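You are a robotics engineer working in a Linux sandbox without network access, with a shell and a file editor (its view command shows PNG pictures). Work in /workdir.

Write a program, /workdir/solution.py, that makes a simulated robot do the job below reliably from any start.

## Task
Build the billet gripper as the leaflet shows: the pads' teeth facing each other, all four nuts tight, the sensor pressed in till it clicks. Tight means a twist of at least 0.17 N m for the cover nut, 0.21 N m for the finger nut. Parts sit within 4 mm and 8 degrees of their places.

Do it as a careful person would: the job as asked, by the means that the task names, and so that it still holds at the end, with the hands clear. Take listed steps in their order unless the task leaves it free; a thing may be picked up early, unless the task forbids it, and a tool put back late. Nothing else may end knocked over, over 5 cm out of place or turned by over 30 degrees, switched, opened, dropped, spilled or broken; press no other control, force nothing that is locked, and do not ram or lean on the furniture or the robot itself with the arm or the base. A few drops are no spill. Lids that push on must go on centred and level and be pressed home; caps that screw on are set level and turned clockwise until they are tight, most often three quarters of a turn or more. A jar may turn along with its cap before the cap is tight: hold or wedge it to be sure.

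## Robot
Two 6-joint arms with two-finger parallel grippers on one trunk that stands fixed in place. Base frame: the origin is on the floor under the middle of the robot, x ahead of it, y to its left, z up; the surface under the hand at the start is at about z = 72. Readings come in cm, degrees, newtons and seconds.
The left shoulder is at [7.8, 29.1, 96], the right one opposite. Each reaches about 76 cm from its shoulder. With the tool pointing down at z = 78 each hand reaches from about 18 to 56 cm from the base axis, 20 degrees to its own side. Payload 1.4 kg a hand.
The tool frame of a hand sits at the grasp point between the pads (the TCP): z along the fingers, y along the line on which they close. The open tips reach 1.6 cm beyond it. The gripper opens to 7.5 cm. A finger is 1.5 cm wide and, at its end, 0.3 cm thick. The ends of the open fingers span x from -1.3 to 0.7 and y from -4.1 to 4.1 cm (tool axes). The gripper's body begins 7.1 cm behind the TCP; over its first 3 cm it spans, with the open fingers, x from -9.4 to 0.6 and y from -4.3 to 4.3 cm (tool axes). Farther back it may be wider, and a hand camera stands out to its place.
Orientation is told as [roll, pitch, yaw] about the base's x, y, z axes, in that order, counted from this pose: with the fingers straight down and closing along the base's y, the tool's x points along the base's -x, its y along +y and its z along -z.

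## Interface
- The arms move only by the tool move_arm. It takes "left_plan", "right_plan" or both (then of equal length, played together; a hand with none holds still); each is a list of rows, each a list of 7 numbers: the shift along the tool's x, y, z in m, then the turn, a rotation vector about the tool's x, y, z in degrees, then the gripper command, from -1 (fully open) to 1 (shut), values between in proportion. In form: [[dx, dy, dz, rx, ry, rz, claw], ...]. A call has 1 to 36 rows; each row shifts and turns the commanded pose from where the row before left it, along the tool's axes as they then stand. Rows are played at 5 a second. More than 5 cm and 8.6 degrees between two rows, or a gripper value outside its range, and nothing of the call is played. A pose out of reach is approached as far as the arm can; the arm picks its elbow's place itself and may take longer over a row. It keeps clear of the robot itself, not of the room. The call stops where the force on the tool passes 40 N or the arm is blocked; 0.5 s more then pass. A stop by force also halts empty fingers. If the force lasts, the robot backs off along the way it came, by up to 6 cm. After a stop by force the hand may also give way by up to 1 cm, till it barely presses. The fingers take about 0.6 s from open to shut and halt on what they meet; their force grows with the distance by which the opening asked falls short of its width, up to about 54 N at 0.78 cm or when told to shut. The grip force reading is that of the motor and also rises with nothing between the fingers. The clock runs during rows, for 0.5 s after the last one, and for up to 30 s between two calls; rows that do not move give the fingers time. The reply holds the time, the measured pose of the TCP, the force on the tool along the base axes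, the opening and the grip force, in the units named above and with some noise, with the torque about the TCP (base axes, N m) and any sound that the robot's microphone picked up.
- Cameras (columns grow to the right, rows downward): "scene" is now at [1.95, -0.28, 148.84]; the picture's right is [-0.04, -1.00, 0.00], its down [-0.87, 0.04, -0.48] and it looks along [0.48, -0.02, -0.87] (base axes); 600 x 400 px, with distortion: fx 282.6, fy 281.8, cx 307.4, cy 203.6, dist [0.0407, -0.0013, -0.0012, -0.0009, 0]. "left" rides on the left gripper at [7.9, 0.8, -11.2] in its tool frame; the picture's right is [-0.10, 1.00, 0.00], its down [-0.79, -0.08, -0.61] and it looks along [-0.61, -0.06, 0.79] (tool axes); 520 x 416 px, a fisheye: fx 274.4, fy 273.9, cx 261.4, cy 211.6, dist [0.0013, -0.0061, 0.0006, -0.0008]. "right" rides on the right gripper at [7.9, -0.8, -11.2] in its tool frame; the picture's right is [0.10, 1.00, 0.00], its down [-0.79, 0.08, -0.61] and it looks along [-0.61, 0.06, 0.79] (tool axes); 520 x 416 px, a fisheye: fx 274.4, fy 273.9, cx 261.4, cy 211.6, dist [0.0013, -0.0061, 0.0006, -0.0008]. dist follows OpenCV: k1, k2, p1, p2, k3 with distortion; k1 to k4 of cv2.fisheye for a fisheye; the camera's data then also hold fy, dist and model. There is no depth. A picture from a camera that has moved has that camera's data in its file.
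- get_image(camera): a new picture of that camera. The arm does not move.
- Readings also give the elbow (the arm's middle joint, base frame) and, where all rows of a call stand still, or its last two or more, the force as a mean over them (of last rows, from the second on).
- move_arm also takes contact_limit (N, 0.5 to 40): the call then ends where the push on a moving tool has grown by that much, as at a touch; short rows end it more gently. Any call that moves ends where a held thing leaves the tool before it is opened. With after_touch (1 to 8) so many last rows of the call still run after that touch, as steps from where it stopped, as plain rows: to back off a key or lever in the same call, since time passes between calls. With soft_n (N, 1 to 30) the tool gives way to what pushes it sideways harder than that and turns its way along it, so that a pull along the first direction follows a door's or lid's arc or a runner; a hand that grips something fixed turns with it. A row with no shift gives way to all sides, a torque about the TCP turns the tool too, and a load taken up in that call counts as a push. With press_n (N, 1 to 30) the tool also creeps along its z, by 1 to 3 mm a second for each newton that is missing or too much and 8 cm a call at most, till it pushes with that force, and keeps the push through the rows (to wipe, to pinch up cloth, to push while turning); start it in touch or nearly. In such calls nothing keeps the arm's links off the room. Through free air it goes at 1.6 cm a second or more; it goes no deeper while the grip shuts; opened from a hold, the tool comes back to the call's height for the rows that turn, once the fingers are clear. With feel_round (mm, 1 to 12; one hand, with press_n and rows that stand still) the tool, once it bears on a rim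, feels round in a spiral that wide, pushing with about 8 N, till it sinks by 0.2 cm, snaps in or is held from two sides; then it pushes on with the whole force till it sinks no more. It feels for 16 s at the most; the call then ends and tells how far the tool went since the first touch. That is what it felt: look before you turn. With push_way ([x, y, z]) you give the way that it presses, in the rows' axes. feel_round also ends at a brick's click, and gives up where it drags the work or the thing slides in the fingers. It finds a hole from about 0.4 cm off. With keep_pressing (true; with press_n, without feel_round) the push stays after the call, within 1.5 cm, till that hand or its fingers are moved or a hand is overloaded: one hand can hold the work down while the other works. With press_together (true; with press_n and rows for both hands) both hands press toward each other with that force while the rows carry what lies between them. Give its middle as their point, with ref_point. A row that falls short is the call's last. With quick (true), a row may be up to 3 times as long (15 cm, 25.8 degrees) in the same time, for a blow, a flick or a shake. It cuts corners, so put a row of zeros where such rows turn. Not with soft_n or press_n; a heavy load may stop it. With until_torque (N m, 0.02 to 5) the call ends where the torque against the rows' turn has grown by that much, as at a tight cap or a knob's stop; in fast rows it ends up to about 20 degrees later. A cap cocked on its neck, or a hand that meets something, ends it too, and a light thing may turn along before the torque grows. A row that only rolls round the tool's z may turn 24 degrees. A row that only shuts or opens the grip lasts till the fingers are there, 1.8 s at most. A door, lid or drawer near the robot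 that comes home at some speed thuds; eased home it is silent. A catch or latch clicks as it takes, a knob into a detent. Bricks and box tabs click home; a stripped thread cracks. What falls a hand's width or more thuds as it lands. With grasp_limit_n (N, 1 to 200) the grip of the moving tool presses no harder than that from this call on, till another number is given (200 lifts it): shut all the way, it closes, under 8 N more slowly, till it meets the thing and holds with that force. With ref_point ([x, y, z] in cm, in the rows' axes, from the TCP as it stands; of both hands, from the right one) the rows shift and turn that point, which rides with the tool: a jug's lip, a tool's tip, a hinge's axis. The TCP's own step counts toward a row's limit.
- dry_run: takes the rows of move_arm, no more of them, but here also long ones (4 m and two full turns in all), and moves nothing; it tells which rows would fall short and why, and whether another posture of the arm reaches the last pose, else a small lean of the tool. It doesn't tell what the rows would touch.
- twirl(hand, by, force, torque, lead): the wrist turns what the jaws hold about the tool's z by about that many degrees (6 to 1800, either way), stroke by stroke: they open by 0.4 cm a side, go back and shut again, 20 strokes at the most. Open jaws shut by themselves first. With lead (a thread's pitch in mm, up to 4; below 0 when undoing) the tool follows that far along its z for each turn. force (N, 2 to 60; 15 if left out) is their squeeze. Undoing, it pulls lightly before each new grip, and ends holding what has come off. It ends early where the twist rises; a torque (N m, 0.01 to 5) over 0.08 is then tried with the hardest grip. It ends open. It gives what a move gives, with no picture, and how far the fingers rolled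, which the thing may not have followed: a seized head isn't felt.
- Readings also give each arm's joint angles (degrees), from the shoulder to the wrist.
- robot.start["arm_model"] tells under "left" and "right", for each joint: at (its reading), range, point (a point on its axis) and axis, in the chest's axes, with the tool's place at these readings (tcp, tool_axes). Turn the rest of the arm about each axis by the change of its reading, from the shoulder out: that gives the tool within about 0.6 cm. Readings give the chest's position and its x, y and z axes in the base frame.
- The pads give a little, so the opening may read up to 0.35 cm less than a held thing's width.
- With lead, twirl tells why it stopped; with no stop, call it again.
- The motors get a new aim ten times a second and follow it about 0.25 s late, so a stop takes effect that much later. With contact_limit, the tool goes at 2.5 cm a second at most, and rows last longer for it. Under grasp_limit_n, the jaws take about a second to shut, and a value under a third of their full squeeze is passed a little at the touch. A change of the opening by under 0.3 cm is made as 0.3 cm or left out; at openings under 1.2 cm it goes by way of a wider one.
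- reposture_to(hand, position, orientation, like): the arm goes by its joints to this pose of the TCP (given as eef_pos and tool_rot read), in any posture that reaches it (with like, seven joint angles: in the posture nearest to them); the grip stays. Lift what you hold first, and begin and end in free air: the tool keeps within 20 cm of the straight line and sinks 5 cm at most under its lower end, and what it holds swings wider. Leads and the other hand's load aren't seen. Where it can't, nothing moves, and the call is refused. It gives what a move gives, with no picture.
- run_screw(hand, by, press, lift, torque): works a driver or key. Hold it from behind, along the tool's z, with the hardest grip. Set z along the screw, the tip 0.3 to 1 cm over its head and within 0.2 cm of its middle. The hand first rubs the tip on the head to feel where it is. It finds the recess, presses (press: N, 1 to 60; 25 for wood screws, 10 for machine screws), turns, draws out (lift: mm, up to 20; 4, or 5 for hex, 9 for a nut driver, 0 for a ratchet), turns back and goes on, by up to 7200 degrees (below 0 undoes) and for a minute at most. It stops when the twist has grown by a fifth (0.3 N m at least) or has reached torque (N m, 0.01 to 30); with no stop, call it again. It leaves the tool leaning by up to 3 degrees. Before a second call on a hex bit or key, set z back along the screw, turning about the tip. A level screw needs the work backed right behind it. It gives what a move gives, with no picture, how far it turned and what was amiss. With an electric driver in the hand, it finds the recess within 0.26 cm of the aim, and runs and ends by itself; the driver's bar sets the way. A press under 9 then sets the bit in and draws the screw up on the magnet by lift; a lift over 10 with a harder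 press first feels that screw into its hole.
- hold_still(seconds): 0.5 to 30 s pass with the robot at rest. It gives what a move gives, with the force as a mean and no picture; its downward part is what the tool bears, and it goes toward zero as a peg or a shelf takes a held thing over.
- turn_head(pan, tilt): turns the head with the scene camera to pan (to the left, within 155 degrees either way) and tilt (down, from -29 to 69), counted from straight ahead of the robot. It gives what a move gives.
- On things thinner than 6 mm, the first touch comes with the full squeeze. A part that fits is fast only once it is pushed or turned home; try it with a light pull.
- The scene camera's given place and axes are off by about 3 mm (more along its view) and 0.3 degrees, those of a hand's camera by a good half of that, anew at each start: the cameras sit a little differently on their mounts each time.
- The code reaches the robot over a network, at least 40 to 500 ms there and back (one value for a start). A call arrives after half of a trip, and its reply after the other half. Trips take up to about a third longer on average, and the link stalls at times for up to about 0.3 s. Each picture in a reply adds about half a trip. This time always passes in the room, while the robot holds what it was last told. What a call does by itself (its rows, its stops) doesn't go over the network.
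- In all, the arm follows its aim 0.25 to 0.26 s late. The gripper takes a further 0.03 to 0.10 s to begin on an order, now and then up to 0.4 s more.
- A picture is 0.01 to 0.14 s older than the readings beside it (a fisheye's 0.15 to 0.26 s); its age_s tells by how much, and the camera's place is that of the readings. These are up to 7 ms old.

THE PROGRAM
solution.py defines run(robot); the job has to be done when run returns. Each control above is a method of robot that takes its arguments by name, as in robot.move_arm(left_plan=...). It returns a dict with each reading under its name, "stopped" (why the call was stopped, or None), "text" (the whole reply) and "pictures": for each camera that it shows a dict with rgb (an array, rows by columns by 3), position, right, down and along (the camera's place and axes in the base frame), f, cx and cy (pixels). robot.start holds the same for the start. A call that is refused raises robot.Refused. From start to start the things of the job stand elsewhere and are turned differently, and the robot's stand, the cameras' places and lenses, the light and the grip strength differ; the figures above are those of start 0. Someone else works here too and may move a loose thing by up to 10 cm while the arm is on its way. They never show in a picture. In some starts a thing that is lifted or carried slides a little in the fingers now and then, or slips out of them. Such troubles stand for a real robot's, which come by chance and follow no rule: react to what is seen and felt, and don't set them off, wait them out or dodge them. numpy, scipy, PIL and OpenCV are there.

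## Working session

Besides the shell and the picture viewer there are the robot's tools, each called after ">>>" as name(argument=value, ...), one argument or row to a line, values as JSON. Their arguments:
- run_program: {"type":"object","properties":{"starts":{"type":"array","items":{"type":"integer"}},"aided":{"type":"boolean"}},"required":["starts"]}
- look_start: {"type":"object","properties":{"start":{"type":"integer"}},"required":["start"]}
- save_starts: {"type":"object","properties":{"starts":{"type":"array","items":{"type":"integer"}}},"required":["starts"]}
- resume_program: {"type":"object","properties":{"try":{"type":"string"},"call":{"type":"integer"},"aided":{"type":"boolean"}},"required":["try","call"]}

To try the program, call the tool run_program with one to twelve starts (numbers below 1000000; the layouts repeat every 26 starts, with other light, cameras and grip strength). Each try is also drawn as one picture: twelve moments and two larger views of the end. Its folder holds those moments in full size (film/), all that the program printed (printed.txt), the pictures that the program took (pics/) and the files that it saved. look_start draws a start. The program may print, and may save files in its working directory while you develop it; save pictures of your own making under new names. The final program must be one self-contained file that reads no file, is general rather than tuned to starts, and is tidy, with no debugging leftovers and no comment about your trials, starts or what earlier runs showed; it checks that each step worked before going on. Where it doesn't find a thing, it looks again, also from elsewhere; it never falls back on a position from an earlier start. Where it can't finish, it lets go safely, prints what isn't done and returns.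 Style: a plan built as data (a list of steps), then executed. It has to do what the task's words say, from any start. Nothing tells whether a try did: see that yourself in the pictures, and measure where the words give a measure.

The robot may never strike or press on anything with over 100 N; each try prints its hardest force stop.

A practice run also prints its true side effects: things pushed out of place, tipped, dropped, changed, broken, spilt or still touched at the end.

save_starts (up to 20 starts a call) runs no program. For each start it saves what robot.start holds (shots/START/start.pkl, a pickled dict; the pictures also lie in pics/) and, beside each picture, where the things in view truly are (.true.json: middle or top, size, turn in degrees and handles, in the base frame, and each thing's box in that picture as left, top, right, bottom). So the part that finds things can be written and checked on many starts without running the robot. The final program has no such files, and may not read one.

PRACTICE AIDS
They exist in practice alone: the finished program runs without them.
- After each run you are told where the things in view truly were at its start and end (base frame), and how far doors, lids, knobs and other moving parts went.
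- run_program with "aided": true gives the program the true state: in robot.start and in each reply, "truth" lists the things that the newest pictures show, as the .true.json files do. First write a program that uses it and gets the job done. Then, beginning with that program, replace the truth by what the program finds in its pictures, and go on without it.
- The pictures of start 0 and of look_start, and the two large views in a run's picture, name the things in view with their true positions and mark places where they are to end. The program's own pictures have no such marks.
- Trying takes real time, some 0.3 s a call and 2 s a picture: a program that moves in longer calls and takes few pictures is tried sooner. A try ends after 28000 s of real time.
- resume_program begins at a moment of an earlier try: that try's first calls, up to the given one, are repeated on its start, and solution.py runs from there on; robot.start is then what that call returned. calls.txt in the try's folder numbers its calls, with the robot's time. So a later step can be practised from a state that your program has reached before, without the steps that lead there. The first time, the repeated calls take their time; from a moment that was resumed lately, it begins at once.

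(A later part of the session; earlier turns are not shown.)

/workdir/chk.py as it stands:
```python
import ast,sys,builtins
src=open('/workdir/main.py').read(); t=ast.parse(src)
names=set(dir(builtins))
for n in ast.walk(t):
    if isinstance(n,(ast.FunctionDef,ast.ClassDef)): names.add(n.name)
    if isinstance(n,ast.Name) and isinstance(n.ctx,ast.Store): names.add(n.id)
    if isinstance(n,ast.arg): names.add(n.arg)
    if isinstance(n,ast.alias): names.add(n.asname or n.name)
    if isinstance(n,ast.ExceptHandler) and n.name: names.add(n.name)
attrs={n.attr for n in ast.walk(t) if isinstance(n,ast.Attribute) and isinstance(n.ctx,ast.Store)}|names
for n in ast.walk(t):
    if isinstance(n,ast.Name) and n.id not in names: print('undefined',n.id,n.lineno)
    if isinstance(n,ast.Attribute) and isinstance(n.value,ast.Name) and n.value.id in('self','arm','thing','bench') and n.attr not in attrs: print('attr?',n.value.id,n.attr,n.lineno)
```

>>> run_program(
  starts=[15,18,19,23,25,6,22,24],
  aided=true,
)

```text
start 15: the program ran to its end; ended at 774 s after 447 calls; force stops 0; side effects: none; picture: runs/053_start15/film.png
truly, at the start (base frame, cm): wedge piston middle [31.2, 31.7, 75.4], turned -16.0 degrees; cover plate middle [35.9, 50.2, 72.5], turned 168.0 degrees; jaw slider middle [74.9, -5.6, 74.8], turned -64.0 degrees; gripper finger middle [33.2, 12.2, 72.8], turned -52.0 degrees; toothed pad middle [54.1, 31.7, 72.8], turned 121.0 degrees; jaw slider middle [56.6, -4.8, 74.8], turned 82.0 degrees; gripper finger middle [52.7, 45.3, 72.8], turned -179.0 degrees; toothed pad middle [33.6, -7.7, 72.8], turned 27.0 degrees; cover nut middle [47.0, -13.7, 72.7], turned -18.0 degrees; finger nut middle [58.4, 8.2, 72.7], turned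 38.0 degrees; cover nut middle [63.1, 14.0, 72.7], turned 20.0 degrees; finger nut middle [30.1, -24.1, 72.7], turned 115.0 degrees; jaw sensor middle [48.9, -4.4, 72.8], turned -100.0 degrees; short billet middle [39.8, -42.5, 73.6], turned -87.0 degrees; short billet middle [39.8, -51.0, 73.6], turned -94.0 degrees; short billet middle [52.8, -42.5, 73.6], turned 88.0 degrees
truly, at the end (base frame, cm): wedge piston middle [50.8, 14.0, 78.2], turned -12.0 degrees; cover plate middle [50.9, 14.1, 79.1], turned 90.0 degrees; jaw slider middle [50.8, 10.1, 79.4], turned -90.0 degrees; gripper finger middle [33.2, 12.2, 72.8], turned -52.0 degrees; toothed pad middle [54.1, 31.7, 72.8], turned 121.0 degrees; jaw slider middle [50.8, 18.0, 79.4], turned 90.0 degrees; gripper finger middle [52.7, 45.3, 72.8], turned -179.0 degrees; toothed pad middle [33.6, -7.7, 72.8], turned 27.0 degrees; cover nut middle [50.8, 22.6, 80.3], turned 17.0 degrees; finger nut middle [58.4, 8.2, 72.7], turned 38.0 degrees; cover nut middle [63.1, 14.0, 72.7], turned 20.0 degrees; finger nut middle [30.1, -24.1, 72.7], turned 115.0 degrees; jaw sensor middle [48.9, -4.4, 72.8], turned -100.0 degrees; short billet middle [39.8, -51.0, 73.6], turned -94.0 degrees; short billet middle [39.8, -42.5, 73.6], turned -87.0 degrees; short billet middle [52.8, -51.0, 73.6], turned -92.0 degrees
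Trouble: no cover nut is within reach.
Trouble: no cover nut is within reach.
Trouble: no cover nut is within reach.
Trouble: no cover nut is within reach.
Trouble: no cover nut is within reach.
Trouble: no cover nut is within reach.
Not done: right cover nut, left finger, right finger, left finger nut, right finger nut, left pad, right pad, 
OFF: right cover nut [12.2  8.5 -7.5]; left finger [-13.7  -5.9  -7.6]; right finger [-13.7   2.1  -7.6]; left finger nut [ 7.5 -9.9 -9.1]; right finger nut [ 7.5 -1.9 -9.1]; left pad [10.9 14.  -8.1]; right pad [ -9.6 -18.2  -8.1]; sensor [  2.1 -10.3  -5.9] | cpu 95 real 488 MB 538

start 18: the program ran to its end; ended at 2509 s after 1452 calls; force stops 0; side effects: none; picture: runs/053_start18/film.png
truly, at the start (base frame, cm): wedge piston middle [46.8, 6.6, 75.4], turned -66.0 degrees; cover plate middle [53.6, 30.9, 72.5], turned 45.0 degrees; jaw slider middle [50.4, -28.5, 74.8], turned -124.0 degrees; gripper finger middle [42.2, -3.1, 72.8], turned -48.0 degrees; toothed pad middle [49.0, -19.0, 72.8], turned 64.0 degrees; jaw slider middle [39.7, -36.6, 74.8], turned 18.0 degrees; gripper finger middle [40.5, 13.6, 72.8], turned 172.0 degrees; toothed pad middle [63.3, -39.5, 72.8], turned 107.0 degrees; cover nut middle [48.0, -37.0, 72.7], turned 65.0 degrees; finger nut middle [53.6, -2.3, 72.7], turned 55.0 degrees; cover nut middle [70.2, -12.4, 72.7], turned -66.0 degrees; finger nut middle [38.8, -20.8, 72.7], turned -69.0 degrees; jaw sensor middle [45.0, -12.7, 72.8], turned 107.0 degrees
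truly, at the end (base frame, cm): wedge piston middle [60.9, -1.0, 78.2], turned -66.0 degrees; cover plate middle [60.8, -1.1, 79.1], turned 90.0 degrees; jaw slider middle [60.8, 2.9, 79.4], turned -91.0 degrees; gripper finger middle [56.8, -4.9, 80.4], turned -91.0 degrees; toothed pad middle [53.2, -4.5, 80.9], turned 89.0 degrees; jaw slider middle [60.8, -5.0, 79.4], turned 89.0 degrees; gripper finger middle [56.8, 3.0, 80.4], turned -90.0 degrees; toothed pad middle [53.1, 2.6, 80.9], turned -91.0 degrees; cover nut middle [60.8, 7.6, 80.3], turned 72.0 degrees; finger nut middle [60.7, 2.9, 81.9], turned 101.0 degrees; cover nut middle [60.8, -9.6, 80.3], turned -102.0 degrees; finger nut middle [60.7, -5.0, 81.9], turned -73.0 degrees; jaw sensor middle [56.7, -9.2, 78.8], turned 105.0 degrees; short billet middle [49.8, -57.5, 73.6], turned -87.0 degrees; short billet middle [49.8, -66.0, 73.6], turned -94.0 degrees

OFF:  | cpu 135 real 1359 MB 1095

start 19: the program ran to its end; ended at 1415 s after 642 calls; force stops 0; side effects: none; picture: runs/053_start19/film.png
truly, at the start (base frame, cm): wedge piston middle [38.2, 29.9, 75.4], turned 68.0 degrees; cover plate middle [57.8, 30.2, 72.5], turned -52.0 degrees; jaw slider middle [53.0, -6.8, 74.8], turned -7.0 degrees; gripper finger middle [41.0, 53.9, 72.8], turned -120.0 degrees; toothed pad middle [33.9, -21.9, 72.8], turned 137.0 degrees; jaw slider middle [60.2, -20.1, 74.8], turned 65.0 degrees; gripper finger middle [50.3, 46.3, 72.8], turned 86.0 degrees; toothed pad middle [29.0, -4.3, 72.8], turned 105.0 degrees; cover nut middle [60.0, 5.4, 72.7], turned 104.0 degrees; finger nut middle [59.4, -4.4, 72.7], turned 9.0 degrees; cover nut middle [36.7, 21.3, 72.7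], turned -114.0 degrees; finger nut middle [34.8, 2.2, 72.7], turned -136.0 degrees; jaw sensor middle [44.2, -6.2, 72.8], turned -45.0 degrees; short billet middle [39.8, -42.5, 73.6], turned -87.0 degrees; short billet middle [39.8, -51.0, 73.6], turned -94.0 degrees; short billet middle [52.8, -42.5, 73.6], turned 88.0 degrees
truly, at the end (base frame, cm): wedge piston middle [50.8, 14.0, 78.2], turned 54.0 degrees; cover plate middle [50.8, 14.1, 79.1], turned -90.0 degrees; jaw slider middle [50.8, 17.9, 79.4], turned -90.0 degrees; gripper finger middle [41.0, 53.9, 72.8], turned -120.0 degrees; toothed pad middle [33.9, -21.9, 72.8], turned 137.0 degrees; jaw slider middle [50.8, 10.0, 79.4], turned 90.0 degrees; gripper finger middle [50.3, 46.3, 72.8], turned 86.0 degrees; toothed pad middle [29.0, -4.3, 72.8], turned 105.0 degrees; cover nut middle [60.0, 5.4, 72.7], turned 104.0 degrees; finger nut middle [59.4, -4.4, 72.7], turned 9.0 degrees; cover nut middle [50.8, 22.6, 80.3], turned -66.0 degrees; finger nut middle [34.8, 2.2, 72.7], turned -136.0 degrees; jaw sensor middle [44.2, -6.2, 72.8], turned -45.0 degrees; short billet middle [39.8, -51.0, 73.6], turned -94.0 degrees; short billet middle [39.8, -42.5, 73.6], turned -87.0 degrees; short billet middle [52.8, -51.0, 73.6], turned -92.0 degrees
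Trouble: the cover nut could not be picked up.
Trouble: the cover nut could not be picked up.
Trouble: the cover nut could not be picked up.
Trouble: the cover nut could not be picked up.
Trouble: the cover nut could not be picked up.
Trouble: the cover nut could not be picked up.
Not done: right cover nut, left finger, right finger, left finger nut, right finger nut, left pad, right pad, 
OFF: right cover nut [ 9.2 -0.1 -7.5]; left finger [ 3.5 28.2 -7.6]; right finger [ 3.5 36.2 -7.6]; left finger nut [-16.  -15.9  -9.1]; right finger nut [  8.6 -14.5  -9.1]; left pad [-14.1 -22.   -8.1]; right pad [-14.1 -14.8  -8.1]; sensor [ -2.5 -12.1  -5.9] | cpu 152 real 768 MB 549

start 23: the program ran to its end; ended at 1925 s after 1057 calls; force stops 0; side effects: none; picture: runs/053_start23/film.png
truly, at the start (base frame, cm): wedge piston middle [61.5, 0.7, 75.4], turned 125.0 degrees; cover plate middle [55.0, 48.0, 72.5], turned 76.0 degrees; jaw slider middle [34.9, -18.6, 74.8], turned -48.0 degrees; gripper finger middle [42.4, 47.5, 72.8], turned -127.0 degrees; toothed pad middle [54.4, -18.5, 72.8], turned -29.0 degrees; jaw slider middle [58.0, -5.6, 74.8], turned 41.0 degrees; gripper finger middle [36.5, 26.7, 72.8], turned 70.0 degrees; toothed pad middle [52.7, -29.3, 72.8], turned 36.0 degrees; cover nut middle [41.4, 5.5, 72.7], turned 30.0 degrees; finger nut middle [46.3, -3.3, 72.7], turned -111.0 degrees; cover nut middle [38.9, -7.8, 72.7], turned 88.0 degrees; finger nut middle [52.1, -11.1, 72.7], turned -87.0 degrees; jaw sensor middle [41.1, -23.6, 72.8], turned 165.0 degrees; short billet middle [39.8, -42.5, 73.6], turned -87.0 degrees; short billet middle [39.8, -51.0, 73.6], turned -94.0 degrees; short billet middle [52.8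, -42.5, 73.6], turned 88.0 degrees
truly, at the end (base frame, cm): wedge piston middle [50.9, 14.0, 78.2], turned 140.0 degrees; cover plate middle [50.9, 14.1, 79.1], turned -90.0 degrees; jaw slider middle [50.8, 18.0, 79.4], turned -89.0 degrees; gripper finger middle [46.8, 18.0, 80.4], turned -90.0 degrees; toothed pad middle [43.1, 10.3, 80.9], turned 89.0 degrees; jaw slider middle [50.8, 10.1, 79.4], turned 90.0 degrees; gripper finger middle [46.8, 10.0, 80.4], turned -89.0 degrees; toothed pad middle [43.1, 17.6, 80.9], turned -92.0 degrees; cover nut middle [50.8, 5.4, 80.3], turned 12.0 degrees; finger nut middle [50.7, 18.0, 81.9], turned -44.0 degrees; cover nut middle [50.8, 22.6, 80.3], turned 174.0 degrees; finger nut middle [50.7, 10.1, 81.9], turned -66.0 degrees; jaw sensor middle [46.7, 5.8, 78.8], turned 106.0 degrees; short billet middle [39.8, -51.0, 73.6], turned -94.0 degrees; short billet middle [39.8, -42.5, 73.6], turned -87.0 degrees; short billet middle [52.8, -51.0, 73.6], turned -92.0 degrees

OFF: left finger nut [-0.2 -0.1  0.1]; right finger nut [-0.2 -0.   0.1]; right pad [-0.1 -0.2  0. ] | cpu 167 real 1155 MB 1392

start 25: the program ran to its end; ended at 516 s after 259 calls; force stops 0; side effects: none; picture: runs/053_start25/film.png
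truly, at the start (base frame, cm): wedge piston middle [38.6, 6.0, 75.4], turned 137.0 degrees; cover plate middle [67.2, -5.5, 72.5], turned 70.0 degrees; jaw slider middle [35.0, -32.0, 74.8], turned 30.0 degrees; gripper finger middle [63.1, 15.2, 72.8], turned 105.0 degrees; toothed pad middle [46.8, 4.3, 72.8], turned -132.0 degrees; jaw slider middle [56.0, -19.0, 74.8], turned -13.0 degrees; gripper finger middle [49.9, 18.0, 72.8], turned 114.0 degrees; toothed pad middle [17.9, -34.0, 72.8], turned 92.0 degrees; cover nut middle [17.4, -23.4, 72.7], turned 163.0 degrees; finger nut middle [43.4, -27.4, 72.7], turned 13.0 degrees; cover nut middle [30.0, -8.4, 72.7], turned 72.0 degrees; finger nut middle [35.7, -5.1, 72.7], turned 39.0 degrees; jaw sensor middle [24.9, -12.1, 72.8], turned 150.0 degrees
truly, at the end (base frame, cm): wedge piston middle [49.4, -8.4, 78.2], turned 121.0 degrees; cover plate middle [67.2, -5.5, 72.5], turned 70.0 degrees; jaw slider middle [52.2, -5.5, 79.4], turned 46.0 degrees; gripper finger middle [63.1, 15.2, 72.8], turned 105.0 degrees; toothed pad middle [46.8, 4.3, 72.8], turned -132.0 degrees; jaw slider middle [46.6, -11.1, 79.4], turned -136.0 degrees; gripper finger middle [49.9, 18.0, 72.8], turned 114.0 degrees; toothed pad middle [17.9, -34.0, 72.8], turned 92.0 degrees; cover nut middle [17.4, -23.4, 72.7], turned 163.0 degrees; finger nut middle [43.4, -27.4, 72.7], turned 13.0 degrees; cover nut middle [30.0, -8.4, 72.7], turned 72.0 degrees; finger nut middle [35.7, -5.1, 72.7], turned 39.0 degrees; jaw sensor middle [24.9, -12.1, 72.8], turned 150.0 degrees; short billet middle [10.8, -49.7, 73.6], turned 43.0 degrees; short billet middle [4.8, -55.7, 73.6], turned -137.0 degrees; short billet middle [1.6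, -40.5, 73.6], turned -132.0 degrees
Trouble: no cover is within reach.
Trouble: no cover is within reach.
Trouble: no cover is within reach.
Trouble: no cover is within reach.
Trouble: no cover is within reach.
Trouble: no cover is within reach.
Not done: cover, left cover nut, right cover nut, left finger, right finger, left finger nut, right finger nut
OFF: piston [-17.8  -2.9   0.1]; left slider [-15.   -4.    0.1]; right slider [-15.    4.    0.1]; cover [ 0.   0.  -6.5]; left cover nut [-37.2 -11.5  -7.5]; right cover nut [-37.2   5.7  -7.5]; left finger [-0.1 16.7 -7.6]; right finger [-0.1 24.7 -7.6]; left finger nut [-31.5  -3.6  -9.1]; right finger nut [-23.8 -17.9  -9.1]; left pad [-12.7   6.2  -8.1]; right pad [-12.7  13.4  -8.1]; sensor [-38.2   1.6  -5.9] | cpu 116 real 374 MB 285

start 6: the program ran to its end; ended at 2077 s after 1094 calls; force stops 0; side effects: none; picture: runs/053_start6/film.png
truly, at the start (base frame, cm): wedge piston middle [29.7, 28.1, 75.4], turned -68.0 degrees; cover plate middle [55.7, 34.0, 72.5], turned 0.0 degrees; jaw slider middle [64.3, 2.8, 74.8], turned 179.0 degrees; gripper finger middle [37.4, 46.5, 72.8], turned -103.0 degrees; toothed pad middle [57.2, -10.6, 72.8], turned 14.0 degrees; jaw slider middle [38.2, -23.3, 74.8], turned 104.0 degrees; gripper finger middle [40.0, 21.6, 72.8], turned 168.0 degrees; toothed pad middle [53.9, -17.3, 72.8], turned 80.0 degrees; cover nut middle [38.8, -13.4, 72.7], turned -64.0 degrees; finger nut middle [29.0, 16.9, 72.7], turned -70.0 degrees; cover nut middle [60.7, -26.9, 72.7], turned 1.0 degrees; finger nut middle [35.4, -5.3, 72.7], turned -33.0 degrees; jaw sensor middle [75.6, -15.6, 72.8], turned -17.0 degrees; short billet middle [39.8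, -47.5, 73.6], turned -87.0 degrees; short billet middle [39.8, -56.0, 73.6], turned -94.0 degrees; short billet middle [52.8, -47.5, 73.6], turned 88.0 degrees
truly, at the end (base frame, cm): wedge piston middle [50.9, 9.0, 78.2], turned -58.0 degrees; cover plate middle [50.8, 9.0, 79.1], turned -90.0 degrees; gripper finger middle [46.8, 13.0, 80.4], turned -90.0 degrees; toothed pad middle [43.1, 5.5, 80.9], turned 89.0 degrees; gripper finger middle [46.8, 5.0, 80.4], turned -91.0 degrees; toothed pad middle [43.1, 12.5, 80.9], turned -91.0 degrees; cover nut middle [50.8, 17.6, 80.3], turned 13.0 degrees; finger nut middle [50.7, 5.0, 81.9], turned -36.0 degrees; cover nut middle [50.8, 0.4, 80.3], turned 31.0 degrees; finger nut middle [50.7, 13.0, 81.9], turned 11.0 degrees; jaw sensor middle [75.6, -15.6, 72.8], turned -17.0 degrees; short billet middle [39.8, -56.0, 73.6], turned -94.0 degrees; short billet middle [39.8, -47.5, 73.6], turned -87.0 degrees; short billet middle [52.8, -56.0, 73.6], turned -92.0 degrees; short billet middle [52.8, -47.5, 73.6], turned 88.0 degrees
Trouble: no free way for the right hand.
Trouble: no sensor is within reach.
Trouble: no sensor is within reach.
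Trouble: no sensor is within reach.
Trouble: no sensor is within reach.
Trouble: no sensor is within reach.
Trouble: no sensor is within reach.
Not done: sensor (gave up after 6 tries).
OFF: left slider unseen; right slider unseen; sensor [ 28.9 -16.4  -5.9] | cpu 227 real 1237 MB 1398

start 22: the program ran to its end; ended at 2026 s after 1051 calls; force stops 0; side effects: none; picture: runs/053_start22/film.png
truly, at the start (base frame, cm): wedge piston middle [33.2, 22.3, 75.4], turned -24.0 degrees; cover plate middle [56.3, 38.8, 72.5], turned 71.0 degrees; jaw slider middle [41.7, -4.7, 74.8], turned -55.0 degrees; gripper finger middle [36.4, 11.8, 72.8], turned 59.0 degrees; toothed pad middle [59.6, -27.5, 72.8], turned 89.0 degrees; jaw slider middle [31.4, -28.5, 74.8], turned 169.0 degrees; gripper finger middle [56.9, 24.6, 72.8], turned 88.0 degrees; toothed pad middle [40.8, -20.8, 72.8], turned 175.0 degrees; cover nut middle [58.7, -10.7, 72.7], turned 144.0 degrees; finger nut middle [33.2, -17.0, 72.7], turned -111.0 degrees; cover nut middle [27.7, 4.6, 72.7], turned 96.0 degrees; finger nut middle [34.1, 1.5, 72.7], turned 41.0 degrees; jaw sensor middle [48.1, -8.1, 72.8], turned 17.0 degrees; short billet middle [39.8, -47.5, 73.6], turned -87.0 degrees; short billet middle [39.8, -56.0, 73.6], turned -94.0 degrees; short billet middle [52.8, -47.5, 73.6], turned 88.0 degrees
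truly, at the end (base frame, cm): wedge piston middle [50.8, 9.0, 78.2], turned -40.0 degrees; cover plate middle [50.9, 9.1, 79.1], turned -90.0 degrees; jaw slider middle [50.8, 13.1, 79.4], turned -90.0 degrees; gripper finger middle [46.9, 13.0, 80.4], turned -90.0 degrees; toothed pad middle [43.1, 5.5, 80.9], turned 89.0 degrees; jaw slider middle [50.8, 5.1, 79.4], turned 90.0 degrees; gripper finger middle [46.9, 5.1, 80.4], turned -90.0 degrees; toothed pad middle [43.2, 12.7, 80.9], turned -91.0 degrees; cover nut middle [50.8, 0.4, 80.3], turned 145.0 degrees; finger nut middle [50.7, 5.1, 81.9], turned -69.0 degrees; cover nut middle [50.8, 17.6, 80.3], turned -172.0 degrees; finger nut middle [50.7, 13.1, 81.9], turned 83.0 degrees; jaw sensor middle [46.7, 0.8, 78.8], turned 105.0 degrees; short billet middle [39.8, -56.0, 73.6], turned -94.0 degrees; short billet middle [39.8, -47.5, 73.6], turned -87.0 degrees; short billet middle [52.8, -56.0, 73.6], turned -92.0 degrees

OFF: left finger nut [-0.2  0.   0.1]; right finger nut [-0.2 -0.   0.1] | cpu 127 real 1112 MB 1247

start 24: the program ran to its end; ended at 1907 s after 1049 calls; force stops 0; side effects: none; picture: runs/053_start24/film.png
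truly, at the start (base frame, cm): wedge piston middle [27.6, 32.5, 75.4], turned 8.0 degrees; cover plate middle [63.4, 28.0, 72.5], turned 72.0 degrees; jaw slider middle [31.6, 10.3, 74.8], turned 50.0 degrees; gripper finger middle [34.4, 23.7, 72.8], turned -126.0 degrees; toothed pad middle [37.7, -27.5, 72.8], turned -104.0 degrees; jaw slider middle [29.4, -0.9, 74.8], turned 97.0 degrees; gripper finger middle [47.6, 25.2, 72.8], turned 2.0 degrees; toothed pad middle [38.3, -36.8, 72.8], turned 135.0 degrees; cover nut middle [52.6, 21.6, 72.7], turned 68.0 degrees; finger nut middle [28.0, -27.5, 72.7], turned -107.0 degrees; cover nut middle [60.7, 0.4, 72.7], turned -79.0 degrees; finger nut middle [39.7, -6.9, 72.7], turned 129.0 degrees; jaw sensor middle [50.7, -15.3, 72.8], turned 82.0 degrees; short billet middle [39.8, -52.5, 73.6], turned -87.0 degrees; short billet middle [39.8, -61.0, 73.6], turned -94.0 degrees; short billet middle [52.8, -52.5, 73.6], turned 88.0 degrees
truly, at the end (base frame, cm): wedge piston middle [50.9, 4.1, 78.2], turned -78.0 degrees; cover plate middle [50.8, 4.1, 79.1], turned 90.0 degrees; jaw slider middle [50.7, 7.9, 79.4], turned 90.0 degrees; gripper finger middle [46.8, 7.9, 80.4], turned -91.0 degrees; toothed pad middle [43.0, 7.5, 80.9], turned -92.0 degrees; jaw slider middle [50.8, 0.0, 79.4], turned 89.0 degrees; gripper finger middle [46.8, 0.1, 80.4], turned -92.0 degrees; toothed pad middle [43.2, 0.6, 80.9], turned 88.0 degrees; cover nut middle [50.8, 12.6, 80.3], turned 86.0 degrees; finger nut middle [50.7, 0.0, 81.9], turned -27.0 degrees; cover nut middle [50.8, -4.6, 80.3], turned -142.0 degrees; finger nut middle [50.7, 7.9, 81.9], turned 139.0 degrees; jaw sensor middle [46.7, -4.2, 78.8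], turned 109.0 degrees; short billet middle [39.8, -52.5, 73.6], turned -87.0 degrees; short billet middle [39.8, -61.0, 73.6], turned -94.0 degrees; short billet middle [52.8, -52.5, 73.6], turned 88.0 degrees

OFF: left slider [-0.1 -0.2  0.1]; left finger nut [-0.1 -0.2  0.1]; left pad [-0.1 -0.2  0. ] | cpu 116 real 1060 MB 1154
```

```bash
cd /workdir; ls; wc -l src/*.py; cat build.sh; cat solution.py
```

```text
H.pkl
__pycache__
a1.pkl
a1.py
a10.py
a11.py
a12.py
a13.py
a14.py
a15.py
a16.py
a2.py
a3.py
a4.py
a5.py
a6.py
a7.py
a8.py
a9.py
ba.py
ba0.py
build.sh
camT.pkl
chk.py
dev.py
dry.pkl
ds.py
e1.py
ed.py
geo.py
hT.pkl
hT1.0.pkl
hT1.3.pkl
hT1.5.pkl
hT1.8.pkl
hT2.2.pkl
hf.pkl
kin.py
main.py
models.py
mont.py
mot.py
o1.txt
o2.txt
pics
plot.py
rf.py
runs
sets.pkl
shots
solution.py
src
src_037
src_041
src_045
src_046
start0
t1.py
t10.py
t11.py
t12.py
t13.py
t14.py
t15.py
t16.py
t17.py
t18.py
t19.py
t2.py
t20.py
t21.py
t22.py
t23.py
t24.py
t25.py
t26.py
t27.py
t3.py
t4.py
t5.py
t6.py
t7.py
t8.py
t9.py
tr.py
v
v.png
vis.py
   182 src/1_geo.py
   293 src/2_shapes.py
   301 src/3_pictures.py
   387 src/4_state.py
   157 src/5_plan.py
   310 src/6_look.py
   490 src/7_fit.py
   222 src/8_nuts.py
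    51 src/9_steps.py
  2393 total
cat /workdir/src/[0-9]*.py > /workdir/main.py
python /workdir/chk.py
import sys; sys.path.insert(0,"/workdir")
from dev import *
def run(robot): full(robot)
```

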